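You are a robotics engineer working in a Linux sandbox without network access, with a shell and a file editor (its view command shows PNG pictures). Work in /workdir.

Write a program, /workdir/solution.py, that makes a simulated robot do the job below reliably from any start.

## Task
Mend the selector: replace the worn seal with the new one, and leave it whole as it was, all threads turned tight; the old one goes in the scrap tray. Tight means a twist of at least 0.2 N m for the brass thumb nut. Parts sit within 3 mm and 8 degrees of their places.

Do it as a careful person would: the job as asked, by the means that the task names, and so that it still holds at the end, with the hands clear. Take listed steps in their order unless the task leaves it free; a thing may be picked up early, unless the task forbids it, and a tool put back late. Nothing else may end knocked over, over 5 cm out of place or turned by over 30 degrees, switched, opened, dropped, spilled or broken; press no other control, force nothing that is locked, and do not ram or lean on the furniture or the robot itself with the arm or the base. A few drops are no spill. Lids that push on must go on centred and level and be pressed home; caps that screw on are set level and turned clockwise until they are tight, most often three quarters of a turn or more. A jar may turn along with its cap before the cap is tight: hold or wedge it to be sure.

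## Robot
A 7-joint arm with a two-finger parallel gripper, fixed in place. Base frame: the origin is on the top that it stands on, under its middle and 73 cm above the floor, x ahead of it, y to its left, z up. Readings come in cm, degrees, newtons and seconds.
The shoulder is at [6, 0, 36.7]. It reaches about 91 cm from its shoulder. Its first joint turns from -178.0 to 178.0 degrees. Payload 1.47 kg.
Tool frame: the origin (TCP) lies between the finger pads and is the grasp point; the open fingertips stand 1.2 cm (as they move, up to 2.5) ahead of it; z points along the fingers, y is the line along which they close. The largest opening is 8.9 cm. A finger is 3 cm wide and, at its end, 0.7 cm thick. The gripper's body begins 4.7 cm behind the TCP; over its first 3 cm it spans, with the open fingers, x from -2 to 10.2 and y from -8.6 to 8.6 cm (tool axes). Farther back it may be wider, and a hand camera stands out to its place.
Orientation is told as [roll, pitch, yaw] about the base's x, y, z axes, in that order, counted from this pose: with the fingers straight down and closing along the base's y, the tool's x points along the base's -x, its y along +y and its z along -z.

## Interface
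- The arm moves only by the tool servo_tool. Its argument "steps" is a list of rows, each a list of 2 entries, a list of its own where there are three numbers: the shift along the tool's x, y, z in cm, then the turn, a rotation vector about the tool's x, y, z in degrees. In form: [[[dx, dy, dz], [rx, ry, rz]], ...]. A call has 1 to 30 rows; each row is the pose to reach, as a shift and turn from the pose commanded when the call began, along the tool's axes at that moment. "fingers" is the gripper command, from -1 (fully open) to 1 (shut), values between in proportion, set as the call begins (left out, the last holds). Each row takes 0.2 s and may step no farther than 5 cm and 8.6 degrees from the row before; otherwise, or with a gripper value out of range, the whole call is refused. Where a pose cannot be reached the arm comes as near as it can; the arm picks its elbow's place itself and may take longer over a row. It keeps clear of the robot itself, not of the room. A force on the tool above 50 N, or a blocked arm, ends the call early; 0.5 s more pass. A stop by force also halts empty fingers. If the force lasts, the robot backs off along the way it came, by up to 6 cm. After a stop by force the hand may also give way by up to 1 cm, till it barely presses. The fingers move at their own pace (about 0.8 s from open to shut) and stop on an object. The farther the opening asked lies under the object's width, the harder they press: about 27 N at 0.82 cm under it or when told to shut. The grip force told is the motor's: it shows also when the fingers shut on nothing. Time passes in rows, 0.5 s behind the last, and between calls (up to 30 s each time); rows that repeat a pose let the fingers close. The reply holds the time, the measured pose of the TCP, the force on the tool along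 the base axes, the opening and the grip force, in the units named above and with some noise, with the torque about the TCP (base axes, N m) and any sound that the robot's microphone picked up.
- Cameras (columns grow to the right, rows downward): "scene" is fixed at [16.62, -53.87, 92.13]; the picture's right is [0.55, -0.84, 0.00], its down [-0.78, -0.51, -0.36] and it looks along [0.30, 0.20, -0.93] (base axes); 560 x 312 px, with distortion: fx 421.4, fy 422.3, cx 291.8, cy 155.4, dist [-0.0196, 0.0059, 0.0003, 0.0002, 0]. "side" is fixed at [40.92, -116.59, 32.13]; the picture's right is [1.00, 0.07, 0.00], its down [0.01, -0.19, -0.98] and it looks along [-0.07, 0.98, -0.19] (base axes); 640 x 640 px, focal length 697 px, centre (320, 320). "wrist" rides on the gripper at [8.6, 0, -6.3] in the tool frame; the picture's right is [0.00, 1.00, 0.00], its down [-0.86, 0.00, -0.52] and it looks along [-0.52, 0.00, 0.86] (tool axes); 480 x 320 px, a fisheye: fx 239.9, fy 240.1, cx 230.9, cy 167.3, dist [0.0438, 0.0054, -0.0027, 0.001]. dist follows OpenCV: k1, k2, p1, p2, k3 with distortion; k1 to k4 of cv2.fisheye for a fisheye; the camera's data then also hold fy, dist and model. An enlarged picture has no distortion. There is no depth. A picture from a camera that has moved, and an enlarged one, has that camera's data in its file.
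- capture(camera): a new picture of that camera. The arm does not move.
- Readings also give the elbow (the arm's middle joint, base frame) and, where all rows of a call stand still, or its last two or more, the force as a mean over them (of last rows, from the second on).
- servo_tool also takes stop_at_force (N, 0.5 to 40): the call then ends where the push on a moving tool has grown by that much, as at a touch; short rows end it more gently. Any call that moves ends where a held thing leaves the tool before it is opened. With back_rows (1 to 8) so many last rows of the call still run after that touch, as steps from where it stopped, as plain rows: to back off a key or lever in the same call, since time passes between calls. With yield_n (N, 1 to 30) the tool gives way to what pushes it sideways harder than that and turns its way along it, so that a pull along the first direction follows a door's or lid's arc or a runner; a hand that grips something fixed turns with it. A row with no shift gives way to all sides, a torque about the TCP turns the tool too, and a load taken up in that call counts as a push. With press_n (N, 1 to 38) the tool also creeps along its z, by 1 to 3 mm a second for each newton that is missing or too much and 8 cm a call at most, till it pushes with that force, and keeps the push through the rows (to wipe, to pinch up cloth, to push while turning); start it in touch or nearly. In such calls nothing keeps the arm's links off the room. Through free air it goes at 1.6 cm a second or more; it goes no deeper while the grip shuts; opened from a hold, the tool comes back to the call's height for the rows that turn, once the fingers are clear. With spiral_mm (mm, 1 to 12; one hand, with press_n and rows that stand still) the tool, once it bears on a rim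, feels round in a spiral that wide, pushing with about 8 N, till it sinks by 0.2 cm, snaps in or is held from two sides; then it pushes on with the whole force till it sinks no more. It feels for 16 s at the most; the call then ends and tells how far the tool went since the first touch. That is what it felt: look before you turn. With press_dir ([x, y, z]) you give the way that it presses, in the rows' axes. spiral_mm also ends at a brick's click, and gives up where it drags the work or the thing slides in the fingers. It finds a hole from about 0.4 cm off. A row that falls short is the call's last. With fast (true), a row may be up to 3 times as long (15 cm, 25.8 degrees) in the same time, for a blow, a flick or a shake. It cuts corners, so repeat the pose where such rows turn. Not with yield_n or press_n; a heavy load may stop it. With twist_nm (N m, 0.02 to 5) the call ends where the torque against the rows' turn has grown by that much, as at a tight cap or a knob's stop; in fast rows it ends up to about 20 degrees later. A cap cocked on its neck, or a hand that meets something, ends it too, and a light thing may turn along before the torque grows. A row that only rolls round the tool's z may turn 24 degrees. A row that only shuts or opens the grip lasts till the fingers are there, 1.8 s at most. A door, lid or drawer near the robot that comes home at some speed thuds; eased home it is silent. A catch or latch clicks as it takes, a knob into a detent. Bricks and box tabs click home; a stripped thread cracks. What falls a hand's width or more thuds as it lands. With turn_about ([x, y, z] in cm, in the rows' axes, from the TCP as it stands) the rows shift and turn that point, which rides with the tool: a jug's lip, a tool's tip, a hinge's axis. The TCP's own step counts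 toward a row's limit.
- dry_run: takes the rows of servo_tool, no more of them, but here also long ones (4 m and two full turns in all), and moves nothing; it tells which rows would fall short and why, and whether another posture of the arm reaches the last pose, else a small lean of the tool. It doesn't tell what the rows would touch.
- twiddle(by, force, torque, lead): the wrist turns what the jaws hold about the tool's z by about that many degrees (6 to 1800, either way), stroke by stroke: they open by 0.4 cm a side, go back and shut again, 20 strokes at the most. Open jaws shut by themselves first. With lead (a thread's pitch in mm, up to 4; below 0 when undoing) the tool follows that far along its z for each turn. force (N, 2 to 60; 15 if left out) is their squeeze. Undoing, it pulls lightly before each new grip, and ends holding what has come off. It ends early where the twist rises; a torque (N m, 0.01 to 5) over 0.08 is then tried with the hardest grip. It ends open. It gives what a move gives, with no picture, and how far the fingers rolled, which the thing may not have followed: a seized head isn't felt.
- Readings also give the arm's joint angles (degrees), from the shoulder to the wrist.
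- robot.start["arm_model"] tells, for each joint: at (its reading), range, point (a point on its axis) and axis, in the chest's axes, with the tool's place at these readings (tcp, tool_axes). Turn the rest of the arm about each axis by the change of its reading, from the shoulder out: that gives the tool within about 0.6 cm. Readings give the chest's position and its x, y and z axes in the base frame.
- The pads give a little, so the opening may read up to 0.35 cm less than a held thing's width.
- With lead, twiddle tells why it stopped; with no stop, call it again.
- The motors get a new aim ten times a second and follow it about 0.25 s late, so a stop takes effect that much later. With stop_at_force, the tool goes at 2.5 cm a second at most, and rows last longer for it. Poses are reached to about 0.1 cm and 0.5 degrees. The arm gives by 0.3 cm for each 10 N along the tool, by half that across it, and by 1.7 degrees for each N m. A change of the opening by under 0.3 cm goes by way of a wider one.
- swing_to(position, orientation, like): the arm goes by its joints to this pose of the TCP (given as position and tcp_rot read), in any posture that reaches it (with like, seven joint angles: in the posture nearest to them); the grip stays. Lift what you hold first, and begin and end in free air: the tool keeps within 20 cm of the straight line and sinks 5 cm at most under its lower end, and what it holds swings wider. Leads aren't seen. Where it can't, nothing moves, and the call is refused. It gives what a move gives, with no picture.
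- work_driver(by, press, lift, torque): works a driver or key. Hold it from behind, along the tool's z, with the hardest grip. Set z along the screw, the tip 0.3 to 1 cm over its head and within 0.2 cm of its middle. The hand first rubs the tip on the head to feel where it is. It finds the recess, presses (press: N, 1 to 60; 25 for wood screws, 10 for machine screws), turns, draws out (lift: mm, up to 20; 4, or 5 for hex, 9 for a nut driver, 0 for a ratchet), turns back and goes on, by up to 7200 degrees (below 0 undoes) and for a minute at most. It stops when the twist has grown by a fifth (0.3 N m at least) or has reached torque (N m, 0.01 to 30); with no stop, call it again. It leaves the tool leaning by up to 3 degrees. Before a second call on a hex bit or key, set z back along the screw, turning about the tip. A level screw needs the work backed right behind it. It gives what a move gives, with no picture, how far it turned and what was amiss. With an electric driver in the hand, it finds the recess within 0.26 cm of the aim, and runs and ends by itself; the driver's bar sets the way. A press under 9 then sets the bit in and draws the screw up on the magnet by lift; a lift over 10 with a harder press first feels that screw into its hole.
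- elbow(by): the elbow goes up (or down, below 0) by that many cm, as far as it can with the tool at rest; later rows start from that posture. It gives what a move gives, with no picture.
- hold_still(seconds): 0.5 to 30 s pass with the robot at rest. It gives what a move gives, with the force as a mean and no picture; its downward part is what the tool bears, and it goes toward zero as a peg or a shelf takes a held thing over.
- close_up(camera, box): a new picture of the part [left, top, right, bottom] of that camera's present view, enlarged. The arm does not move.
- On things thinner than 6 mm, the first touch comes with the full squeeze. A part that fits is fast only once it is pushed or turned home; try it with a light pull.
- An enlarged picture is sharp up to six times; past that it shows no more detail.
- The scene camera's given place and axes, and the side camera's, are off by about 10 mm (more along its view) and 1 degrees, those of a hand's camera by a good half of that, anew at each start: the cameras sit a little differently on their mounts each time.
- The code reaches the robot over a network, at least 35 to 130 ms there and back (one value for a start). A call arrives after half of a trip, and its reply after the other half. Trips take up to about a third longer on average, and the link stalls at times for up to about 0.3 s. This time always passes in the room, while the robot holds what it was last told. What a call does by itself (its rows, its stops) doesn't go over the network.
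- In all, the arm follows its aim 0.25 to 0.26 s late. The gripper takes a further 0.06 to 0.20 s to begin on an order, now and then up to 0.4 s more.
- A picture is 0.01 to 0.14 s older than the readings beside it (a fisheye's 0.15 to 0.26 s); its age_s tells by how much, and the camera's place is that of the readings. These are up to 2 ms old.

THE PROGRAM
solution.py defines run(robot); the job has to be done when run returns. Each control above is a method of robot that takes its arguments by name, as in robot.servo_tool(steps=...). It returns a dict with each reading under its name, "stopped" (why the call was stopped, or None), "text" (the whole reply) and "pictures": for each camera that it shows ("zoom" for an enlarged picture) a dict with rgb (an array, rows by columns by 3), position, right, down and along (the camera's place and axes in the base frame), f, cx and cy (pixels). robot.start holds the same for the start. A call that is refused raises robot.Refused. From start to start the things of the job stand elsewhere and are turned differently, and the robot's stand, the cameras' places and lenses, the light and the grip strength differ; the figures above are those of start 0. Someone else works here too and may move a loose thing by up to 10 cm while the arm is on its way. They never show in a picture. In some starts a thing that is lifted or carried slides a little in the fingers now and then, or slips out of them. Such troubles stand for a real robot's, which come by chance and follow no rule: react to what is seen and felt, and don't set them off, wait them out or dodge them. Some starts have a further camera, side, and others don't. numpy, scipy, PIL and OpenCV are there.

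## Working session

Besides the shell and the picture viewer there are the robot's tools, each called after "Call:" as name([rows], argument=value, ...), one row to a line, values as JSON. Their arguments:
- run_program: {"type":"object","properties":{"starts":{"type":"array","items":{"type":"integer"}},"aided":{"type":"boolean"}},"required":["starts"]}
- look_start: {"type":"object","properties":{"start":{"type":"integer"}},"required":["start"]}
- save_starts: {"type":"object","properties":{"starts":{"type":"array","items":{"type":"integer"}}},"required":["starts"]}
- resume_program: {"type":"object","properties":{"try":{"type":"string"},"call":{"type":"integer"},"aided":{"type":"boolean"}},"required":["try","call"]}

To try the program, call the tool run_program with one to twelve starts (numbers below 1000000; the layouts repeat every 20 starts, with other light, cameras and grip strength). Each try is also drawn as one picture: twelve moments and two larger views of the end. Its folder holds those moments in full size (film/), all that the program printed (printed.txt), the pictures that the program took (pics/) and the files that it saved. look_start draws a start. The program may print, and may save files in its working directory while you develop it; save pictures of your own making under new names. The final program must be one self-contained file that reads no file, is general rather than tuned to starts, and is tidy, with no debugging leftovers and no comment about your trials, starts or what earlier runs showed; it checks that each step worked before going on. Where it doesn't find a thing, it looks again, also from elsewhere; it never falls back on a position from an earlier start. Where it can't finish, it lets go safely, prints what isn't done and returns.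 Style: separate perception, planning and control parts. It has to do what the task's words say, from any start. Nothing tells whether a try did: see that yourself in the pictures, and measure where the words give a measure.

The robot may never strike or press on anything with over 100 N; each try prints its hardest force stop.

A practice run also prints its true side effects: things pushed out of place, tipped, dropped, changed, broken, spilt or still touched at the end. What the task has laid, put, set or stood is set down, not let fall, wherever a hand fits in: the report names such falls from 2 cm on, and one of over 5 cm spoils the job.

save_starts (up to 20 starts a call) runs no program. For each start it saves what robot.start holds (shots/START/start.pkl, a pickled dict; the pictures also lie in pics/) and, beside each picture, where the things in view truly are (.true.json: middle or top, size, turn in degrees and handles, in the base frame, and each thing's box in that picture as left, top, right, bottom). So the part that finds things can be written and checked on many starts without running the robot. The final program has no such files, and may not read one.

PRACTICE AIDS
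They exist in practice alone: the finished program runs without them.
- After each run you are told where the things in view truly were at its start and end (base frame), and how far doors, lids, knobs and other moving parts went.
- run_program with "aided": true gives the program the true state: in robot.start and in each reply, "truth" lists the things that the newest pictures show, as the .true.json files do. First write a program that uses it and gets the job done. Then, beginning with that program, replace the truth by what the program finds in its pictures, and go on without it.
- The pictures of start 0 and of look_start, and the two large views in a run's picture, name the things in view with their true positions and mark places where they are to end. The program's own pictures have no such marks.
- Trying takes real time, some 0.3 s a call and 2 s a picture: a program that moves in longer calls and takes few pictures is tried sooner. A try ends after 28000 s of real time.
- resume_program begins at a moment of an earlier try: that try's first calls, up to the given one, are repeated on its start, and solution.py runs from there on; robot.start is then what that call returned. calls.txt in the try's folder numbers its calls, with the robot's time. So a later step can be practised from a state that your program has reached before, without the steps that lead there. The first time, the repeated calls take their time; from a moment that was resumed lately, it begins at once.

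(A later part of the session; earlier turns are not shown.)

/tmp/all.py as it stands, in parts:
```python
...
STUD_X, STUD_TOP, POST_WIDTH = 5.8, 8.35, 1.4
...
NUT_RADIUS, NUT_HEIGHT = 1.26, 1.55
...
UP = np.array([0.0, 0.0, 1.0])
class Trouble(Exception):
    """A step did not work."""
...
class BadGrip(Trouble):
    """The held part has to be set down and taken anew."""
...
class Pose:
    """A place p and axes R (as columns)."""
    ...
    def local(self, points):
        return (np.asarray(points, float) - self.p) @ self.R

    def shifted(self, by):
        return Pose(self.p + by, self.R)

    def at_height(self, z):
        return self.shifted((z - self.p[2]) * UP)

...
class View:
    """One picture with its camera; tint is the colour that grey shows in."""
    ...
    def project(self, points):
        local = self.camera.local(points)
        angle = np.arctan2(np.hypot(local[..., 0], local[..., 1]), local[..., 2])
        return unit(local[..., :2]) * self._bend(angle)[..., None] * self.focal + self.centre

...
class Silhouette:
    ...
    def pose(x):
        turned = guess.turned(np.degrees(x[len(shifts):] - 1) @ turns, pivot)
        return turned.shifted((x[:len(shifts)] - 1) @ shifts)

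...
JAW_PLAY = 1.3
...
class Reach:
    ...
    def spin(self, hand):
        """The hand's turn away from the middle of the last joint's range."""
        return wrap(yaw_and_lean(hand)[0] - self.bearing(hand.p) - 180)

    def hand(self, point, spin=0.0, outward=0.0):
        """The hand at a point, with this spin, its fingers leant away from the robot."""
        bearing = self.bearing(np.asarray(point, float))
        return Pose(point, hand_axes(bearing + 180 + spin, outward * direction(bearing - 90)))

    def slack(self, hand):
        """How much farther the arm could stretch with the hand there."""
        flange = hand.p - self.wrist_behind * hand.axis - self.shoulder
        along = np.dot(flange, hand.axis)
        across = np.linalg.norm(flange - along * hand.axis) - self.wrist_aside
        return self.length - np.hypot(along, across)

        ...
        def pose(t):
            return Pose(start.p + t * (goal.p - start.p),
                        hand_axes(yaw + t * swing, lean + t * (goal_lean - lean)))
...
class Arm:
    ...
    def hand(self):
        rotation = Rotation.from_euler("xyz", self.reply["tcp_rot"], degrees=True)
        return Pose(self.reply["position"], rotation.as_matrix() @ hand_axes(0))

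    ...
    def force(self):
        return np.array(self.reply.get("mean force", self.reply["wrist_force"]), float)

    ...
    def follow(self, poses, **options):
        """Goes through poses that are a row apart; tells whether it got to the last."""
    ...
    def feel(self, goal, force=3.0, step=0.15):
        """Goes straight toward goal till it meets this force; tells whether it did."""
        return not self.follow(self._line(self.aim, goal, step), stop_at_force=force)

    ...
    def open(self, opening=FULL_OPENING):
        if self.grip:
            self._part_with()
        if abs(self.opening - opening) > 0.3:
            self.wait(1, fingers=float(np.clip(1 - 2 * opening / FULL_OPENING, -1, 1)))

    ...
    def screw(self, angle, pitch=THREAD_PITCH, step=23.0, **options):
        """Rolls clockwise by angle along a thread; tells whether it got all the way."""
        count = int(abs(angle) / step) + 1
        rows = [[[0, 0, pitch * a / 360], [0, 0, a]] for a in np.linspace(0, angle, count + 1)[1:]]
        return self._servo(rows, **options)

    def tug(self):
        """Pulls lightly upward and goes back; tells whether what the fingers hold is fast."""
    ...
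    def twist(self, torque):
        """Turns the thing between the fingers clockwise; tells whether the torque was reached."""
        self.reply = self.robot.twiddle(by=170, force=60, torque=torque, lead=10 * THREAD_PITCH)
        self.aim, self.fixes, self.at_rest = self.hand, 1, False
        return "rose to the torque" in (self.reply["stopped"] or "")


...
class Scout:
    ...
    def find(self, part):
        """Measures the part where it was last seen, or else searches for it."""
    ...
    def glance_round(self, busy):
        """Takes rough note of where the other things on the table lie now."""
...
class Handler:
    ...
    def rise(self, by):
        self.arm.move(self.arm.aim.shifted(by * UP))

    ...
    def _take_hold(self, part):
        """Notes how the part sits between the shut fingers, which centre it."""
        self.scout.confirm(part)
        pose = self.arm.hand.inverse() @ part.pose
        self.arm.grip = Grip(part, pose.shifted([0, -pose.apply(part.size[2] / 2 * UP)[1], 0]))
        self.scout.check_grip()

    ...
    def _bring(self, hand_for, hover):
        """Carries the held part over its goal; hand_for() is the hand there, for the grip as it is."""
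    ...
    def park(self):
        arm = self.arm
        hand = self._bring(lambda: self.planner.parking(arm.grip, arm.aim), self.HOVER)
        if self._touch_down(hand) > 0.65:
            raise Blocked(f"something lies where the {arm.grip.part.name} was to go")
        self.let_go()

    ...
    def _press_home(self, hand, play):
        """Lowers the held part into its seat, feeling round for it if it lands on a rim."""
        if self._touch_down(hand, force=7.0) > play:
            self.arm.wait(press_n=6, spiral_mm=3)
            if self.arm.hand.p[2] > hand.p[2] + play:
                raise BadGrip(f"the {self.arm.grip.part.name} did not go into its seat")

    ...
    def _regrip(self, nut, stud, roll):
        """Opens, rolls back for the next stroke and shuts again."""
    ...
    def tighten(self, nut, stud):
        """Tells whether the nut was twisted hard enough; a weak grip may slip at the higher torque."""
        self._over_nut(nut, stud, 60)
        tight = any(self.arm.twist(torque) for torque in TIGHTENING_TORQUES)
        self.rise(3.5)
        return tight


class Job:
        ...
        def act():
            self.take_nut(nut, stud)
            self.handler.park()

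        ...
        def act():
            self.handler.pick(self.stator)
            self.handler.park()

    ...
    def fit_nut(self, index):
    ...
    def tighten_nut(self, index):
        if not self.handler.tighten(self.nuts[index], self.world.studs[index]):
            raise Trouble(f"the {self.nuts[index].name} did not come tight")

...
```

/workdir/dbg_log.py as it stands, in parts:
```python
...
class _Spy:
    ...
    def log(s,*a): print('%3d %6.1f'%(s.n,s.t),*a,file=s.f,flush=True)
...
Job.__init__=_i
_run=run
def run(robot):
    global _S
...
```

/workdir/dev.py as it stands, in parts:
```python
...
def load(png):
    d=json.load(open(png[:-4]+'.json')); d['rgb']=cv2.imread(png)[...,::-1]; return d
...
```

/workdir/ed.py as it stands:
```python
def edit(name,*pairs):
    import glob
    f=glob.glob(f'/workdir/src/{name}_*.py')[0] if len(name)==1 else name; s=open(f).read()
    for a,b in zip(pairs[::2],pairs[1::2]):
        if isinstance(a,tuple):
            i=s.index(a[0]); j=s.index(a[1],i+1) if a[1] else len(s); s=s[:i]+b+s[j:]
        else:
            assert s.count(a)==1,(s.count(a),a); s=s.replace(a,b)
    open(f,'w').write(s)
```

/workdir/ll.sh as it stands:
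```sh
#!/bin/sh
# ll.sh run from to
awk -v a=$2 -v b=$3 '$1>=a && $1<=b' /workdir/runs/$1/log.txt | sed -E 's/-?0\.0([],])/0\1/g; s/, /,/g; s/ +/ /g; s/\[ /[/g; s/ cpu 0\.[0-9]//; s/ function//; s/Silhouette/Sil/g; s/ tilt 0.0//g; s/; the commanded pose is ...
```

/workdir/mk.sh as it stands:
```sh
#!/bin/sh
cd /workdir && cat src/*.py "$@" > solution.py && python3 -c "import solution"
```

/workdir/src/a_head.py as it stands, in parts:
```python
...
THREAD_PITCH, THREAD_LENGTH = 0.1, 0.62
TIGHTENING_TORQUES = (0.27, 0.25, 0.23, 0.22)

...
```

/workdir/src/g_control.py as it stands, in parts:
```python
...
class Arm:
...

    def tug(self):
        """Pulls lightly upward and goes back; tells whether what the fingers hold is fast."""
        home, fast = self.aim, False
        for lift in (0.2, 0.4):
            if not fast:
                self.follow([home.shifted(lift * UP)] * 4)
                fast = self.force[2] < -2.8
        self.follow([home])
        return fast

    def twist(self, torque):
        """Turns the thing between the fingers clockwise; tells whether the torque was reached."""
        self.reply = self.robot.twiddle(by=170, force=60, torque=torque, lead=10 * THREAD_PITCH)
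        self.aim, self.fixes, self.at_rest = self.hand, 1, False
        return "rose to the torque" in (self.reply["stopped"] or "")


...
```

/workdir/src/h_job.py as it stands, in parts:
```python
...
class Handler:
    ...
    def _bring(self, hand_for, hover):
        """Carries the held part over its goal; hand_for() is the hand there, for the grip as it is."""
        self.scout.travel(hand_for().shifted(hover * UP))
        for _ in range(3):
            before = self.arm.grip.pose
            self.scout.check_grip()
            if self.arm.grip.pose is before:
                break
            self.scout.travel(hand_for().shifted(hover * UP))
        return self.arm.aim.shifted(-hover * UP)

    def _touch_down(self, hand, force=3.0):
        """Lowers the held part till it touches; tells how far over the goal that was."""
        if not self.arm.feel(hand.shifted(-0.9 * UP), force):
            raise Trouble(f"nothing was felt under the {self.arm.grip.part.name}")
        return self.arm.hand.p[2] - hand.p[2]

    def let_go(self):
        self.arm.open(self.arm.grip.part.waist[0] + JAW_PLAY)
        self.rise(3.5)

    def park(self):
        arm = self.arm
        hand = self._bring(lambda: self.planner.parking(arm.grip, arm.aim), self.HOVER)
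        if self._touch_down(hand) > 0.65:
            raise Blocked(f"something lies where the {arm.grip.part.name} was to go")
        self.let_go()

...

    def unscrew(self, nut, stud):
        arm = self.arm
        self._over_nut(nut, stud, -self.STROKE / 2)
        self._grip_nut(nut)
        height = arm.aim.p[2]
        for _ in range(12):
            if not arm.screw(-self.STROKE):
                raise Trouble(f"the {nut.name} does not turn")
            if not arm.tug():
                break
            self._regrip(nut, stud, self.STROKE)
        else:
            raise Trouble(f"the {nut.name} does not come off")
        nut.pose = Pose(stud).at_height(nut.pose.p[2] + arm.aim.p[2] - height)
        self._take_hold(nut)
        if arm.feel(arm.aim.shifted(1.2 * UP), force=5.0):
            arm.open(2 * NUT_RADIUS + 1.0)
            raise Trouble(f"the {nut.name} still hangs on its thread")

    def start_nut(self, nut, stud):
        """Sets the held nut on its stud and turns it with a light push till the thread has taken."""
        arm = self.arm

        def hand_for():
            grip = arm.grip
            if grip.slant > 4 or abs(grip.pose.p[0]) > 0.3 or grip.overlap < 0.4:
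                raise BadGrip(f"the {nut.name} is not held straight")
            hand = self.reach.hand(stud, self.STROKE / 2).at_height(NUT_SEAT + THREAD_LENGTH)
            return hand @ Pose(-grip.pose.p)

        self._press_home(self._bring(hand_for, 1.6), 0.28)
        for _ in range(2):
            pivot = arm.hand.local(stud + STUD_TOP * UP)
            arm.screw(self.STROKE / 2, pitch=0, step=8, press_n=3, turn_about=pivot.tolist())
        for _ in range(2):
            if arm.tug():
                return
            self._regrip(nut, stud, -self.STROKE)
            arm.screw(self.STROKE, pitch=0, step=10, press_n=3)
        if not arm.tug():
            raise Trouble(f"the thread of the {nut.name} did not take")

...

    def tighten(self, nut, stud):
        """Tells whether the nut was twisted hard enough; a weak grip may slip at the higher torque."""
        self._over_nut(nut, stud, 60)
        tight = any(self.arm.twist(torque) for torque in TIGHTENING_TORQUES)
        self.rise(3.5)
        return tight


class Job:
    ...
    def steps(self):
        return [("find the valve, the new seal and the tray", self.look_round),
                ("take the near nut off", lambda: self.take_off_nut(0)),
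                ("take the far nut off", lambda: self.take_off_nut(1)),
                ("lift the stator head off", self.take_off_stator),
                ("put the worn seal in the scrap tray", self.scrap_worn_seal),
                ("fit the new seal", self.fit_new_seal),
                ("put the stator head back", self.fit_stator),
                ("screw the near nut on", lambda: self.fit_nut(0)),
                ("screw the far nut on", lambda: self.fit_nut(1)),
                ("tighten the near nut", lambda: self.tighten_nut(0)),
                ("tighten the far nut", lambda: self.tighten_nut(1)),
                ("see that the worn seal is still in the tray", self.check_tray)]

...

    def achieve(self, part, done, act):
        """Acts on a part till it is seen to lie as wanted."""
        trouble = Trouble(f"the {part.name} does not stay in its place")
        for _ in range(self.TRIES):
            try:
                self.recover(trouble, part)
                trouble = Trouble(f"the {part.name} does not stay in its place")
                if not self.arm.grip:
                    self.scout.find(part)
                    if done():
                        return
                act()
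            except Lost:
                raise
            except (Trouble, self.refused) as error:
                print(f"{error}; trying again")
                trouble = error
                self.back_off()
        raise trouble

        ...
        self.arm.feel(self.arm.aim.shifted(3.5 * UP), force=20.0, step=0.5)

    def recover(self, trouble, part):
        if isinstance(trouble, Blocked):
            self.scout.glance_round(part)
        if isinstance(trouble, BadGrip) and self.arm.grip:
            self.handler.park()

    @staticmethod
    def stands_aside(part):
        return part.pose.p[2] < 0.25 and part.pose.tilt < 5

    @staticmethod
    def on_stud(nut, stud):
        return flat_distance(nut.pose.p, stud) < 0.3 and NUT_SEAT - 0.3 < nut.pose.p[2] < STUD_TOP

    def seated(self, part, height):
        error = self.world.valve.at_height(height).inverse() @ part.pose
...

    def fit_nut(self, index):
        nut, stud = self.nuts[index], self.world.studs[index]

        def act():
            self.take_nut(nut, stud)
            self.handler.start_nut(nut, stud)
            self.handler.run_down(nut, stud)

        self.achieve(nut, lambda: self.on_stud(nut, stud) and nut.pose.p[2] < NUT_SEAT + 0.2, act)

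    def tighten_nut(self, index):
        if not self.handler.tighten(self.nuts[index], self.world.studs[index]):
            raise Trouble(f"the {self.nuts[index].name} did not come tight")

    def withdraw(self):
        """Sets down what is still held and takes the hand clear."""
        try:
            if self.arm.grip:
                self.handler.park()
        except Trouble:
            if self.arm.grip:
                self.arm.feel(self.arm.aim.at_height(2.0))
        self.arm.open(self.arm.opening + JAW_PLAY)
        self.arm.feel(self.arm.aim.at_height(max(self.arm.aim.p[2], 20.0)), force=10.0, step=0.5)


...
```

```bash
cd /workdir && ./ll.sh 019_start2 110 156 230; echo; ./ll.sh 019_start4 150 184 230
```

```text
110 175.5 . servo 13 [0,0,0,0,0,290] p [37.33,-28.09,10.68] F [0.7,-0.4,0.5] M [-0.01,0.03,-0.02] gap 3.53 0.1 j7 118.2 
111 176.6 . hold_ 0 {'seconds': 0.5} p [37.31,-28.06,10.67] F [-1.2,-0.2,-0.2] M [0,0.02,-0.01] gap 3.53 0.1 j7 118.1 
112 177.3 . servo 1 [0,0,0,0.01,0.01,0] p [37.31,-28.06,10.67] F [-0.3,0.9,-0.2] M [0,-0.01,-0.02] gap 3.53 0.1 j7 118.1 
113 178.5 . servo 1 [0,0,0,0,0,0] {'fingers': 1.0} p [37.31,-28.07,10.67] F [-0.3,-0.6,-0.4] M [0.01,-0.02,-0.02] gap 2.51 28.0 j7 118.1 
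114 181.7 . servo 13 [0,0,-0.08,0,0,-290] p [37.26,-28.11,10.72] F [-0.6,0,0.1] M [-0.01,0,0.01] gap 2.51 28.0 j7 -142.0 
115 183.1 . servo 4 [0,0,-0.2,0,0,0] p [37.26,-28.11,10.72] F [1.4,-1.4,-5.3] M [-0.06,0.04,0.05] gap 2.51 27.7 j7 -141.9 
116 183.9 . servo 1 [0,0,0.2,0,0,0] p [37.26,-28.11,10.72] F [-0.4,0.4,0] M [0.02,0.04,0] gap 2.51 27.5 j7 -141.9 
117 185.1 . servo 1 [0,0,0,0,0,0] {'fingers': 0.20898876404494382} p [37.26,-28.11,10.72] F [0.9,0.5,-0.8] M [-0.02,-0.02,-0.02] gap 3.54 0.1 j7 -141.9 
118 188.3 . servo 13 [0,0,0,0,0,290] p [37.35,-28.12,10.7] F [0.2,0,-0.6] M [-0.04,0.03,-0.01] gap 3.54 0.0 j7 118.6 
119 189.4 . hold_ 0 {'seconds': 0.5} p [37.31,-28.11,10.69] F [0.7,-1.1,0.2] M [-0.02,0,0] gap 3.54 0.0 j7 118.5 
120 190.2 . servo 1 [0,0,0,-0.01,-0.01,0] p [37.31,-28.11,10.69] F [0.3,0.1,0.3] M [0.02,0,0.04] gap 3.54 0.1 j7 118.5 
121 191.4 . servo 1 [0,0,0,0,0,0] {'fingers': 1.0} p [37.31,-28.1,10.69] F [0.6,0.5,-0.6] M [0.02,0.02,0.03] gap 2.45 27.9 j7 118.5 
122 194.6 . servo 13 [0,0,-0.08,0,0,-290] p [37.29,-28.08,10.8] F [0.3,-0.7,1.1] M [-0.02,0.01,-0.04] gap 2.45 27.6 j7 -142.3 
123 196.0 . servo 4 [0,0,-0.2,0,0,0] p [37.3,-28.1,11.04] F [-0.5,0.4,-0.5] M [-0.01,-0.01,-0.01] gap 2.45 27.9 j7 -142.2 
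124 197.4 . servo 4 [0,0,-0.2,0,0,0] p [37.28,-28.1,11.23] F [-0.3,0.1,-0.8] M [-0.01,0.03,0] gap 2.45 28.3 j7 -142.3 
125 198.2 . servo 1 [0,0,0.4,0,0,0] p [37.28,-28.08,10.8] F [0.6,0.2,-1.4] M [0,0.03,-0.01] gap 2.45 27.9 j7 -142.1 
126 199.8 . hold_ 0 {'seconds': 1.0} p [37.28,-28.09,10.76] F [0.4,-0.8,-3.2] M [0.01,0.03,-0.01] gap 2.45 27.5 j7 -142.1 
127 199.8 fit d [0.038 0.011 0.036] rot [-0.008 0. -4.474] mis 0.020 chg 0.014
127 199.8 confirm [near nut:P([-5.826 0.03 7.951] yaw 49.5)] -> True
128 201.5 . hold_ 0 {'seconds': 1.0} p [37.28,-28.09,10.76] F [0.4,-1.0,-2.7] M [-0.02,0.01,0.03] gap 2.45 27.9 j7 -142.1 
129 201.5 check_grip [] -> True pose [0.065 0. 2.809] sl 0.1 yaw 98.6 shown [0.065 -0. 2.814] sl 0.1 yaw 98.6
130 202.8 . servo 8 [0,0,-1.2,0,0,0] {'stop_at_force': 5.0} p [37.27,-28.07,10.76] F [-0.3,0.2,-0.1] M [0.01,0.03,0.01] gap 2.45 27.5 j7 -142.1 row 3: the force on the tool changed by as much as was asked; the commanded pose now l
131 204.0 . servo 1 [0,0,0,0,0,0] {'fingers': 0.20898876404494382} p [37.27,-28.07,10.76] F [0.5,0.3,1.0] M [-0.03,-0.01,-0.02] gap 3.51 0.0 j7 -142.1 
131 204.0 unscrew RAISED Trouble('the near nut still hangs on its thread')
132 206.2 . servo 8 [0,0,-3.5,0,0,0] {'stop_at_force': 20.0} p [37.29,-28.06,14.25] F [-0.4,-0.8,-0.6] M [-0.01,-0.01,-0.01] gap 3.51 0.0 j7 -143.3 
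133 210.7 . servo 19 [3.02,-6.35,-3.47,0.02,0.01,115.0] p [30.44,-26.56,17.69] F [-0.5,0,0] M [0.02,0,-0.03] gap 3.51 0.1 j7 -35.4 
134 212.1 . servo 1 [0,0,0,0,0,0] {'fingers': -1.0} p [30.45,-26.57,17.68] F [0,-0.7,0.5] M [0.01,0.05,-0.01] gap 8.88 0.0 j7 -35.4 
135 213.7 . hold_ 0 {'seconds': 1.0} p [30.45,-26.57,17.68] F [0.1,0.7,-0.6] M [-0.02,-0.01,0] gap 8.88 0.1 j7 -35.4 
137 215.8 . servo 7 [7.99,0,-0.01,-0.01,0.01,-0.01] p [38.28,-28.2,17.74] F [0.3,0.4,1.0] M [0,0.01,0] gap 8.88 0.2 j7 -29.3 
138 217.4 . hold_ 0 {'seconds': 1.0} p [38.26,-28.2,17.74] F [0,0,0.4] M [0.03,0,0] gap 8.88 0.2 j7 -29.3 
139 217.4 locate [[Sil Sil]] -> P([-5.812 0.002 7.916] yaw 39.6) 0.02
139 217.4 _examine [near nut:P([-5.812 0.002 7.916] yaw 39.6) [37.256 -28.011 8.726] 30.000] -> True
140 219.1 . servo 1 [0,0,0,0,0,0] {'fingers': 0.14157303370786511} p [38.26,-28.2,17.73] F [0.1,0.4,-0.4] M [-0.04,0,0] gap 3.85 0.0 j7 -29.3 
141 224.2 . servo 23 [-0.93,0.05,3.32,0.02,0.02,167.08] p [37.32,-28.17,14.36] F [-0.2,0.2,-0.1] M [-0.01,-0.01,-0.03] gap 3.79 0.0 j7 133.7 
142 225.4 . servo 3 [0.04,0.01,0.16,0,0,7.96] p [37.19,-28.08,14.24] F [-1.1,0.5,-0.4] M [-0.05,0,-0.01] gap 3.84 0.1 j7 140.8 
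143 227.0 . hold_ 0 {'seconds': 1.0} p [37.2,-28.09,14.25] F [-0.1,0,0.1] M [0,0.02,0] gap 3.84 0.0 j7 140.8 
144 228.2 . servo 3 [-0.01,0,1.8,0.03,0.01,0.02] p [37.22,-28.1,12.48] F [-0.1,-0.9,0.2] M [-0.02,0.01,0.02] gap 3.81 0.1 j7 139.6 
145 230.2 . servo 7 [0,0,1.7,0,0,0] {'stop_at_force': 4.0} p [37.22,-28.12,10.76] F [0,0.7,0.7] M [0.03,0,0] gap 3.83 0.1 j7 138.3 
146 231.4 . servo 1 [0,0,0,0,0,0] {'fingers': 1.0} p [37.24,-28.11,10.77] F [0.5,0.1,0.1] M [0.01,-0.01,0.02] gap 2.5 28.0 j7 138.3 
147 234.6 . servo 13 [0,0,-0.08,0,0,-290] p [37.28,-28.08,10.81] F [0.3,0.3,0.4] M [0.03,0.02,0.03] gap 2.5 27.7 j7 -124.2 
148 236.0 . servo 4 [0,0,-0.2,0,0,0] p [37.32,-28.08,10.97] F [0.9,-0.4,0.2] M [0.04,-0.06,0.03] gap 2.5 27.8 j7 -124.3 
149 237.4 . servo 4 [0,0,-0.2,0,0,0] p [37.3,-28.08,11.16] F [0.5,0,-1.2] M [0.01,0.01,-0.03] gap 2.5 27.7 j7 -124.6 
150 238.2 . servo 1 [0,0,0.4,0,0,0] p [37.3,-28.04,10.82] F [0,0.3,-1.1] M [0,0,0.01] gap 2.5 27.7 j7 -124.0 
151 239.8 . hold_ 0 {'seconds': 1.0} p [37.3,-28.06,10.83] F [0.3,-0.1,-0.9] M [-0.01,-0.02,-0.04] gap 2.5 28.3 j7 -124.1 
152 239.8 fit d [-0.001 0.024 -0.001] rot [0.004 0.004 2.47 ] mis 0.020 chg 0.004
152 239.8 confirm [near nut:P([-5.786 0.02 7.997] yaw 42.6)] -> True
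153 241.5 . hold_ 0 {'seconds': 1.0} p [37.29,-28.06,10.83] F [-0.3,-0.2,-0.9] M [-0.02,0.02,-0.02] gap 2.5 27.8 j7 -124.1 
154 241.5 check_grip [] -> True pose [0.001 0.001 2.833] sl 0.1 yaw 105.4 shown [0.001 0.001 2.834] sl 0.1 yaw 105.4
155 243.8 . servo 8 [0,0,-1.2,0,0,0] {'stop_at_force': 5.0} p [37.29,-28.06,12.02] F [0,1.1,-0.6] M [-0.01,0.03,-0.01] gap 2.5 28.3 j7 -126.1 
155 243.8 unscrew [near nut:P([-5.795 0.011 7.997] yaw 42.6) [37.276 -28.068 0. ]] -> None
155 243.8 pick [near nut:P([-5.795 0.011 7.997] yaw 42.6)] -> None
155 243.8 parking [Grip P([-5.798 0.005 12.034] yaw 148.1 tilt 180.0)] -> P([-5.996 -10.004 2.833] yaw 0.0 tilt 179.9) spin 10 cpu 1.3
156 251.9 . servo 30 [-5.11,-8.6,6.51,0.19,0.13,148.12] p [30.07,-35.03,5.55] F [-0.5,-0.5,-0.2] M [0,0.03,0.03] gap 2.49 27.9 j7 0.5 

150 237.3 . servo 4 [0,0,-0.2,0,0,0] p [40.81,-31.54,11.15] F [-0.4,-0.3,0.4] M [-0.03,0,-0.01] gap 2.49 21.8 j7 -166.0 
151 238.1 . servo 1 [0,0,0.4,0,0,0] p [40.8,-31.58,10.68] F [0,0.1,0.8] M [0.03,0,0.01] gap 2.49 21.9 j7 -166.5 
152 239.7 . hold_ 0 {'seconds': 1.0} p [40.8,-31.58,10.68] F [-1.2,1.0,-1.6] M [0.02,0,0.02] gap 2.49 21.9 j7 -166.5 
153 239.7 fit d [-0.019 -0.023 -0.021] rot [-0.001 -0.001 -0.73 ] mis 0.020 chg 0.010
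153 239.7 confirm [near nut:P([-5.796 -0.03 7.933] yaw 45.8)] -> True
154 241.3 . hold_ 0 {'seconds': 1.0} p [40.8,-31.58,10.68] F [0.2,1.9,-1.0] M [0.05,0.01,0.01] gap 2.49 22.3 j7 -166.5 
155 241.3 check_grip [] -> True pose [-0.04 0.001 2.747] sl 0.1 yaw 101.9 shown [-0.04 0.001 2.744] sl 0.1 yaw 101.9
156 242.5 . servo 8 [0,0,-1.2,0,0,0] {'stop_at_force': 5.0} p [40.82,-31.6,10.69] F [-0.2,-0.1,-0.8] M [0,0.02,0] gap 2.49 22.5 j7 -166.5 row 3: the force on the tool changed by as much as was asked; the commanded pose now lies on
157 243.6 . servo 1 [0,0,0,0,0,0] {'fingers': 0.20898876404494382} p [40.81,-31.58,10.68] F [0.3,0.4,-0.1] M [0,0.03,0] gap 3.5 0.0 j7 -166.5 
157 243.6 unscrew RAISED Trouble('the near nut still hangs on its thread')
158 245.8 . servo 8 [0,0,-3.5,0,0,0] {'stop_at_force': 20.0} p [40.8,-31.61,14.19] F [0.1,-0.1,0.3] M [0,-0.01,-0.01] gap 3.5 0.0 j7 -162.4 
159 250.2 . servo 19 [2.9,-6.34,-3.53,0.01,0.04,115.0] p [33.95,-30.19,17.71] F [0.3,0.3,0.1] M [0,0,0] gap 3.5 0.0 j7 -58.3 
160 251.6 . servo 1 [0,0,0,0,0,0] {'fingers': -1.0} p [33.96,-30.2,17.7] F [0.3,-0.4,0.2] M [0,-0.01,0.02] gap 8.87 0.1 j7 -58.3 
161 253.1 . hold_ 0 {'seconds': 1.0} p [33.96,-30.2,17.7] F [0.4,-0.2,-0.6] M [0.01,0.02,-0.04] gap 8.87 0.0 j7 -58.3 
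163 255.2 . servo 7 [8.0,-0.01,0,0,-0.02,-0.02] p [41.83,-31.76,17.67] F [-1.0,0.2,-0.6] M [0.01,0.01,-0.03] gap 8.87 0.1 j7 -55.4 
164 256.7 . hold_ 0 {'seconds': 1.0} p [41.82,-31.76,17.67] F [0,0.2,0] M [-0.02,-0.01,-0.03] gap 8.87 0.1 j7 -55.5 
165 256.7 locate [[Sil Sil]] -> P([-5.81 -0.002 7.885] yaw 49.0) 0.02
165 256.7 _examine [near nut:P([-5.81 -0.002 7.885] yaw 49.0) [40.827 -31.647 8.718] 30.000] -> True
166 258.6 . servo 1 [0,0,0,0,0,0] {'fingers': 0.14157303370786511} p [41.82,-31.76,17.67] F [-0.5,0.1,0.4] M [-0.01,-0.02,0.03] gap 3.8 0.0 j7 -55.5 
167 263.7 . servo 23 [-0.98,-0.03,3.33,-0.03,0,167.0] p [40.91,-31.66,14.36] F [-0.5,0.6,0] M [0.03,-0.01,0.04] gap 3.8 0.1 j7 93.9 
168 264.9 . servo 3 [0.05,0.01,0.16,0,0,7.95] p [40.8,-31.57,14.23] F [0.7,0.4,-0.1] M [0.01,0,0] gap 3.8 0.0 j7 101.0 
169 266.4 . hold_ 0 {'seconds': 1.0} p [40.8,-31.57,14.23] F [0.1,0,-0.3] M [0.03,0.02,0] gap 3.8 0.0 j7 101.0 
170 267.6 . servo 3 [0,0,1.8,0.01,0.02,0.03] p [40.8,-31.61,12.38] F [0.9,0,1.0] M [0.03,0.03,0] gap 3.8 0.1 j7 100.2 
171 269.6 . servo 7 [0,0,1.7,0,0,0] {'stop_at_force': 4.0} p [40.74,-31.61,10.71] F [0.6,0.5,-0.3] M [-0.04,-0.02,0.02] gap 3.8 0.1 j7 99.1 
172 270.7 . servo 1 [0,0,0,0,0,0] {'fingers': 1.0} p [40.74,-31.61,10.71] F [-0.7,0.3,0.2] M [0,0.01,-0.03] gap 2.52 21.9 j7 99.1 
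173 273.9 . servo 13 [0,0,-0.08,0,0,-290] p [40.81,-31.61,10.74] F [-0.4,1.7,-0.3] M [0.02,0.02,0.03] gap 2.52 22.2 j7 -167.2 
174 275.2 . servo 4 [0,0,-0.2,0,0,0] p [40.8,-31.61,11.03] F [0.5,-0.7,-0.5] M [-0.01,-0.02,0.01] gap 2.52 21.6 j7 -166.8 
175 276.6 . servo 4 [0,0,-0.2,0,0,0] p [40.81,-31.6,11.2] F [0.5,0.6,-1.2] M [0.01,-0.03,0.03] gap 2.52 21.9 j7 -166.5 
176 277.3 . servo 1 [0,0,0.4,0,0,0] p [40.81,-31.64,10.93] F [-0.6,1.7,4.0] M [0.04,0.02,0.01] gap 2.52 21.1 j7 -166.9 
177 278.9 . hold_ 0 {'seconds': 1.0} p [40.79,-31.59,10.73] F [1.5,3.0,0] M [0.01,0.05,-0.01] gap 2.52 22.2 j7 -167.0 
178 278.9 fit d [0.025 -0.047 0.022] rot [0.001 -0.001 -0.346] mis 0.020 chg 0.014
178 278.9 confirm [near nut:P([-5.846 -0.026 7.944] yaw 45.4)] -> True
179 280.6 . hold_ 0 {'seconds': 1.0} p [40.79,-31.59,10.73] F [1.8,2.0,0.4] M [0.01,0,-0.03] gap 2.52 22.0 j7 -167.0 
180 280.6 check_grip [] -> True pose [0.003 0.003 2.787] sl 0.2 yaw 102.3 shown [0.003 0.003 2.78 ] sl 0.2 yaw 102.3
181 281.8 . servo 8 [0,0,-1.2,0,0,0] {'stop_at_force': 5.0} p [40.79,-31.87,11.04] F [-0.7,-1.7,4.7] M [-0.03,0.01,0.03] gap 2.49 22.6 j7 -166.7 row 3: the force on the tool changed by as much as was asked; the commanded pose now 
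182 283.4 . servo 1 [0,0,0,0,0,0] {'fingers': 0.20898876404494382} p [40.77,-31.89,11.04] F [0.2,-0.9,0.7] M [0.02,-0.03,0.03] gap 3.51 0.0 j7 -166.7 
182 283.4 unscrew RAISED Trouble('the near nut still hangs on its thread')
183 285.6 . servo 8 [0,0,-3.5,0,0,0] {'stop_at_force': 20.0} p [40.79,-31.6,14.17] F [0.8,0.6,-1.6] M [-0.01,0.03,-0.01] gap 3.51 0.1 j7 -163.2 
184 290.1 . servo 19 [2.72,-6.41,-3.48,-0.07,0.02,115.21] p [33.92,-30.37,17.74] F [-0.2,0.5,-0.4] M [0.05,-0.02,-0.03] gap 3.51 0.1 j7 -60.1 
```

```bash
cd /workdir && cat > /tmp/reg.py <<'E'
import pickle,numpy as np,cv2
ims=pickle.load(open('/tmp/ims.pkl','rb'))
print(type(ims),len(ims),[i.shape for i in ims])
m=np.hstack([i[60:460,170:470] for i in ims[:4]]); m2=np.hstack([i[60:460,170:470] for i in ims[4:8]])
cv2.imwrite('/workdir/v/reg.png',np.vstack([m,m2]))
E
python3 /tmp/reg.py
```

```text
<class 'list'> 8 [(640, 640, 3), (640, 640, 3), (640, 640, 3), (640, 640, 3), (640, 640, 3), (640, 640, 3), (640, 640, 3), (640, 640, 3)]
```

View /workdir/v/reg.png

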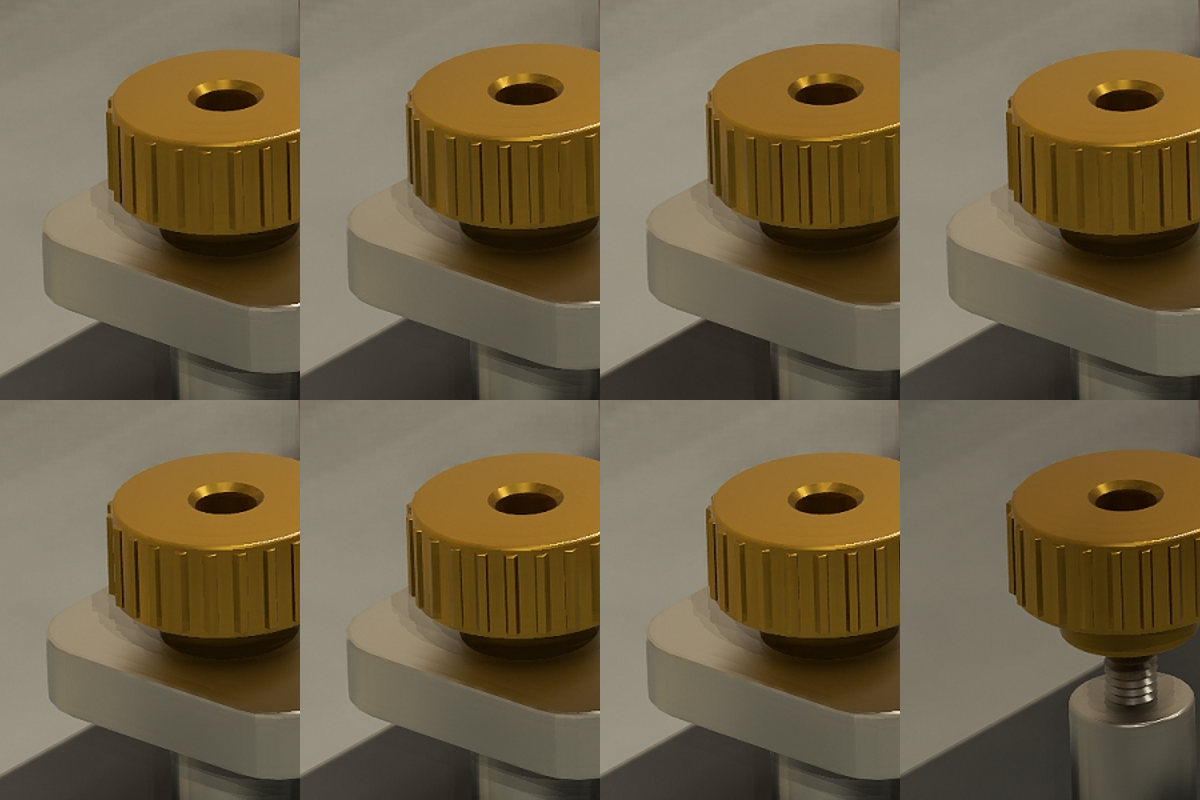

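```bash
cd /workdir && cat > /tmp/reg.py <<'E'
import pickle,numpy as np,cv2
ims=[cv2.GaussianBlur(i.astype(np.float32).mean(2),(0,0),1.2) for i in pickle.load(open('/tmp/ims.pkl','rb'))]
def reg(a,b,box):
    x0,y0,x1,y1=box; W=np.array([[1,0,x0],[0,1,y0]],np.float32)
    _,W=cv2.findTransformECC(a[y0:y1,x0:x1],b,W,cv2.MOTION_TRANSLATION,(3,200,1e-7)); return W[:,2]-[x0,y0]
names='built -270 farloose back0 0.07stop slip faststop noplate'.split()
for n,i in zip(names,ims):
    nut=reg(ims[0],i,(345,125,450,185))
    try: pl=reg(ims[0],i,(220,330,330,420))
    except Exception: pl=None
    print(n,nut,'deg %.0f'%(nut[1]/8.2*360),pl)
E
python3 /tmp/reg.py
```

```text
built [ 0.00000000e+00 -3.05175781e-05] deg -0 [0.01309204 0.01477051]
-270 [-0.09939575 -6.20214081] deg -272 [ 5.82699585 -3.18115234]
farloose [-0.2477417  -6.28805542] deg -276 [ 4.17086792 -2.53314209]
back0 [-0.07485962  0.11981201] deg 5 [-1.24067688  1.00881958]
0.07stop [0.0557251  2.72830963] deg 120 [-4.02420044  2.66677856]
slip [-0.13934326  3.33589172] deg 146 [-3.91539001  2.62850952]
faststop [-0.02584839  2.89247894] deg 127 [-4.13572693  2.66436768]
noplate [-0.28067017 -0.20980072] deg -9 [-40.51611328  20.29403687]
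```

```bash
cd /workdir && cp -r src /tmp/src_019 && cat > /tmp/e.py <<'E'
import sys; sys.path.insert(0,'/workdir')
from ed import edit
edit('a','TIGHTENING_TORQUES = (0.27, 0.25, 0.23, 0.22)',
'''PLATE_ROCK = 95.0          # how much farther a nut turns while the plate's other end is free to rise
TIGHTENING_TORQUES = (0.27, 0.25, 0.23, 0.22, 0.21)''')
edit('g',('    def tug(self):','    def twist('),'''    def tug(self):
        """Pulls lightly upward; tells whether what the fingers hold is fast. If not, it stays lifted."""
        home = self.aim
        for lift in (0.2, 0.4):
            self.follow([home.shifted(lift * UP)] * 4)
            if self.force[2] < -2.8:
                self.follow([home])
                return True
        return False

''')
edit('h',("        self._press_home(self._bring(hand_for, 1.6), 0.28)","    def tighten(self"),'''        for _ in range(3):
            self._press_home(self._bring(hand_for, 1.6), 0.28)
            for _ in range(2):
                pivot = arm.hand.local(stud + STUD_TOP * UP)
                arm.screw(self.STROKE / 2, pitch=0, step=8, press_n=3, turn_about=pivot.tolist())
            if arm.tug():
                return
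            self._lift_off(nut)
        raise BadGrip(f"the thread of the {nut.name} did not take")

    def run_down(self, nut, stud, slack):
        """Turns the started nut clockwise till it meets resistance, then back by slack."""
        arm = self.arm
        for _ in range(12):
            self._regrip(nut, stud, -self.STROKE)
            if not arm.screw(self.STROKE, twist_nm=0.1):
                break
        if slack:
            self._regrip(nut, stud, self.reach.spin(arm.aim))
            arm.screw(-slack)
        arm.open(2 * NUT_RADIUS + JAW_PLAY)
        self.rise(3.5)

''',
("        nut.pose = Pose(stud).at_height(nut.pose.p[2] + arm.aim.p[2] - height)","    def start_nut"),'''        self._lift_off(nut)
        nut.pose = Pose(stud).at_height(nut.pose.p[2] + arm.aim.p[2] - height)
        self._take_hold(nut)

''',
"    def unscrew(self, nut, stud):",'''    def _lift_off(self, nut):
        if self.arm.feel(self.arm.aim.shifted(1.0 * UP), force=6.0):
            self.arm.open(2 * NUT_RADIUS + 1.0)
            raise Trouble(f"the {nut.name} hangs on its thread")

    def unscrew(self, nut, stud):''',
('''                ("screw the near nut on"''','''                ("see that the worn'''),'''                ("screw the near nut on", lambda: self.fit_nut(0, slack=PLATE_ROCK)),
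                ("screw the far nut on", lambda: self.fit_nut(1, slack=0)),
                ("tighten the far nut", lambda: self.tighten_nut(1)),
                ("tighten the near nut", lambda: self.tighten_nut(0)),
                ("see that the far nut is still tight", lambda: self.tighten_nut(1)),
''',
("    def achieve(self","    @staticmethod\n    def stands_aside"),'''    def persist(self, part, attempt):
        """Repeats an attempt on a part till it tells that its step is done."""
        trouble = None
        for _ in range(self.TRIES):
            try:
                if trouble:
                    self.recover(trouble, part)
                trouble = None
                if attempt():
                    return
            except Lost:
                raise
            except (Trouble, self.refused) as error:
                print(f"Trouble: {error}.")
                trouble = error
        raise Trouble(f"{self.TRIES} tries with the {part.name} failed")

    def recover(self, trouble, part):
        self.back_off()
        if isinstance(trouble, Blocked):
            self.scout.glance_round(part)
        if isinstance(trouble, BadGrip) and self.arm.grip:
            self.handler.park()

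    def back_off(self):
        """Raises the hand a little, having let go of what it grips but does not carry."""
        if self.arm.squeezing and not self.arm.grip:
            self.arm.open(max(self.arm.opening + JAW_PLAY, 4.0))
        self.arm.feel(self.arm.aim.shifted(3.5 * UP), force=20.0, step=0.5)

    def achieve(self, part, done, act):
        """Acts on a part till it is seen to lie as wanted."""
        def attempt():
            if not self.arm.grip:
                self.scout.find(part)
                if done():
                    return True
            act()
            return False

        self.persist(part, attempt)

''',
"    def fit_nut(self, index):","    def fit_nut(self, index, slack):",
"self.handler.run_down(nut, stud)","self.handler.run_down(nut, stud, slack)",
("    def tighten_nut(self, index):","    def withdraw"),'''    def tighten_nut(self, index):
        nut, stud = self.nuts[index], self.world.studs[index]
        self.persist(nut, lambda: self.handler.tighten(nut, stud))

''')
edit('/workdir/dbg_log.py',"_run=run\n",'''def _side():
    if 'side' in _S.start['pictures']:
        v=View(_S.start['pictures']['side'])
        for i,s in enumerate(_J.world.studs):
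            c=v.project(s+8*UP); cv2.imwrite('nut%d_%d.png'%(i,_S.n),_S.close_up(camera='side',box=[int(c[0]-45),int(c[1]-45),int(c[0]+45),int(c[1]+45)])['pictures']['zoom']['rgb'][...,::-1])
def _after(name):
    f=getattr(Job,name)
    def g(s,*a,**k):
        f(s,*a,**k)
        try: _side()
        except Exception as e: _S.log('side',e)
    setattr(Job,name,g)
_after('look_round'); _after('check_tray')
_run=run
''')
E
python3 /tmp/e.py && ./mk.sh dbg_log.py && for s in $(seq 0 39); do [ -f shots/$s/pics/*side.png ] && echo -n "$s "; done
```

```text
0 1 2 3 4 5 6 7 8 9 10 11 12 13 14 15 16 17 18 19 20 21 22 23 24 25 26 27 28 29 30 31 32 33 34 35 36 37 38 39 
```

Call:
run_program(starts=[0,6,7,9])

```text
start 0: the program ran to its end; ended at 993 s after 562 calls; force stops 0; side effects: none; picture: runs/030_start0/film.png
truly, at the start (base frame, cm): new seal middle [27.9, -24.9, 0.6], turned 105.0 degrees; stator head middle [44.9, -35.7, 8.0], turned -45.0 degrees; brass thumb nut middle [40.8, -31.6, 8.1], turned -45.0 degrees; brass thumb nut middle [49.0, -39.8, 8.1], turned -45.0 degrees; worn seal middle [44.9, -35.7, 5.9], turned -45.0 degrees; scrap tray top [53.5, -49.3, 0.4], turned -7.0 degrees
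truly, at the end (base frame, cm): new seal middle [44.9, -35.7, 5.9], turned 135.0 degrees; stator head middle [44.8, -35.7, 8.0], turned -45.0 degrees; brass thumb nut middle [40.8, -31.6, 8.1], turned 80.0 degrees; brass thumb nut middle [49.0, -39.8, 8.1], turned 88.0 degrees; worn seal middle [53.6, -49.4, 1.0], turned -63.0 degrees; scrap tray top [53.6, -49.3, 0.4], turned -7.0 degrees; scrap tray middle [53.6, -49.3, 1.4], turned -7.0 degrees; leaflet middle [64.4, -20.2, 13.3], turned -55.0 degrees

start 6: the program ran to its end; ended at 615 s after 379 calls; force stops 0; side effects: none; picture: runs/030_start6/film.png
truly, at the start (base frame, cm): new seal middle [24.9, -21.8, 0.6], turned 58.0 degrees; stator head middle [41.4, -25.1, 8.0], turned -45.0 degrees; brass thumb nut middle [37.3, -21.0, 8.1], turned -45.0 degrees; brass thumb nut middle [45.5, -29.2, 8.1], turned -45.0 degrees; worn seal middle [41.4, -25.1, 5.9], turned -45.0 degrees; scrap tray top [58.7, -36.2, 0.4], turned -55.0 degrees; leaflet middle [56.7, -8.3, 13.3], turned -48.0 degrees
truly, at the end (base frame, cm): new seal middle [41.4, -25.1, 5.9], turned 135.0 degrees; stator head middle [27.5, -8.2, 1.5], turned -55.0 degrees; brass thumb nut middle [30.1, -28.0, 0.8], turned -42.0 degrees; brass thumb nut middle [38.5, -36.4, 0.8], turned -38.0 degrees; worn seal middle [58.8, -36.3, 1.0], turned 11.0 degrees; scrap tray top [58.7, -36.2, 0.4], turned -55.0 degrees; pipette tip middle [12.4, 18.0, 3.0], turned -45.0 degrees; pipette tip middle [15.2, 20.9, 3.0], turned -45.0 degrees; reagent tube middle [18.0, 23.7, 3.2], turned -45.0 degrees; leaflet middle [56.7, -8.3, 13.3], turned -48.0 degrees; reagent tube middle [20.9, 26.5, 3.2], turned -45.0 degrees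; cold module middle [6.2, 23.5, 2.1], turned -40.0 degrees; filter cartridge middle [23.7, 29.3, 3.5], turned -45.0 degrees; filter module middle [13.2, 30.3, 2.1], turned -42.0 degrees
Trouble: a move fell short (stopped in row 24: the arm was blocked (arm near the robot's body); the commanded pose is now the measured one).
Trouble: a move fell short (stopped in row 7: the arm was blocked (arm near the robot's body); the commanded pose is now the measured one).
Trouble: a move fell short (stopped in row 7: the arm was blocked (arm near the robot's body); the commanded pose is now the measured one).
Trouble: a move fell short (stopped in row 7: the arm was blocked (arm near the robot's body); the commanded pose is now the measured one).
Trouble: a move fell short (stopped in row 6: the arm was blocked (arm near the robot's body); the commanded pose is now the measured one).
Trouble: a move fell short (stopped in row 7: the arm was blocked (arm near the robot's body); the commanded pose is now the measured one).
Trouble: a move fell short (stopped in row 6: the arm was blocked (arm near the robot's body); the commanded pose is now the measured one).
Trouble: a move fell short (out of reach).
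Trouble: a move fell short (out of reach).
Trouble: a move fell short (out of reach).
Trouble: a move fell short (out of reach).
Trouble: a move fell short (out of reach).
Trouble: a move fell short (out of reach).
Trouble: a move fell short (out of reach).
Trouble: a move fell short (out of reach).
Trouble: a move fell short (out of reach).
Trouble: a move fell short (out of reach).
Trouble: a move fell short (out of reach).
Stopped: 10 tries with the stator head failed. Not done: put the stator head back; screw the near nut on; screw the far nut on; tighten the far nut; tighten the near nut; see that the far nut is still tight; see that the worn seal is still in the tray.

start 7: the program ran to its end; ended at 1197 s after 578 calls; force stops 0; side effects: none; picture: runs/030_start7/film.png
truly, at the start (base frame, cm): new seal middle [27.3, -27.9, 0.6], turned -76.0 degrees; stator head middle [52.0, -35.7, 8.0], turned -45.0 degrees; brass thumb nut middle [47.9, -31.6, 8.1], turned -45.0 degrees; brass thumb nut middle [56.1, -39.8, 8.1], turned -45.0 degrees; worn seal middle [52.0, -35.7, 5.9], turned -45.0 degrees; scrap tray top [65.1, -56.7, 0.4], turned -62.0 degrees; leaflet middle [73.1, -22.2, 13.3], turned -34.0 degrees; pipette tip middle [23.0, 7.4, 3.0], turned -45.0 degrees; pipette tip middle [25.8, 10.3, 3.0], turned -45.0 degrees
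truly, at the end (base frame, cm): new seal middle [52.0, -35.7, 5.9], turned -45.0 degrees; stator head middle [52.0, -35.7, 8.0], turned -46.0 degrees; brass thumb nut middle [47.9, -31.6, 8.1], turned 81.0 degrees; brass thumb nut middle [56.1, -39.8, 8.0], turned 69.0 degrees; worn seal middle [64.2, -57.9, 1.0], turned -55.0 degrees; scrap tray top [64.3, -57.2, 0.4], turned -61.0 degrees; scrap tray middle [64.3, -57.2, 1.4], turned -61.0 degrees; leaflet middle [73.1, -22.2, 13.3], turned -34.0 degrees

start 9: the program ran to its end; ended at 949 s after 562 calls; force stops 0; side effects: none; picture: runs/030_start9/film.png
truly, at the start (base frame, cm): new seal middle [35.2, -48.0, 0.6], turned 88.0 degrees; stator head middle [41.4, -32.2, 8.0], turned -45.0 degrees; brass thumb nut middle [37.3, -28.1, 8.1], turned -45.0 degrees; brass thumb nut middle [45.5, -36.3, 8.1], turned -45.0 degrees; worn seal middle [41.4, -32.2, 5.9], turned -45.0 degrees; scrap tray top [61.1, -46.9, 0.4], turned -47.0 degrees; leaflet middle [63.7, -18.0, 13.3], turned -29.0 degrees; filter cartridge middle [23.7, 22.3, 3.5], turned -45.0 degrees; filter cartridge middle [26.5, 25.1, 3.5], turned -45.0 degrees; reagent tube middle [20.9, 19.4, 3.2], turned -45.0 degrees; reagent tube middle [18.0, 16.6, 3.2], turned -45.0 degrees; pipette tip middle [15.2, 13.8, 3.0], turned -45.0 degrees
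truly, at the end (base frame, cm): new seal middle [41.4, -32.2, 5.9], turned 135.0 degrees; stator head middle [41.4, -32.2, 8.0], turned -46.0 degrees; brass thumb nut middle [37.3, -28.1, 8.0], turned 64.0 degrees; brass thumb nut middle [45.5, -36.3, 8.1], turned 103.0 degrees; worn seal middle [59.8, -45.5, 1.0], turned -43.0 degrees; scrap tray top [61.1, -46.9, 0.4], turned -47.0 degrees; scrap tray middle [61.1, -46.9, 1.4], turned -47.0 degrees; leaflet middle [63.7, -18.0, 13.3], turned -29.0 degrees
```

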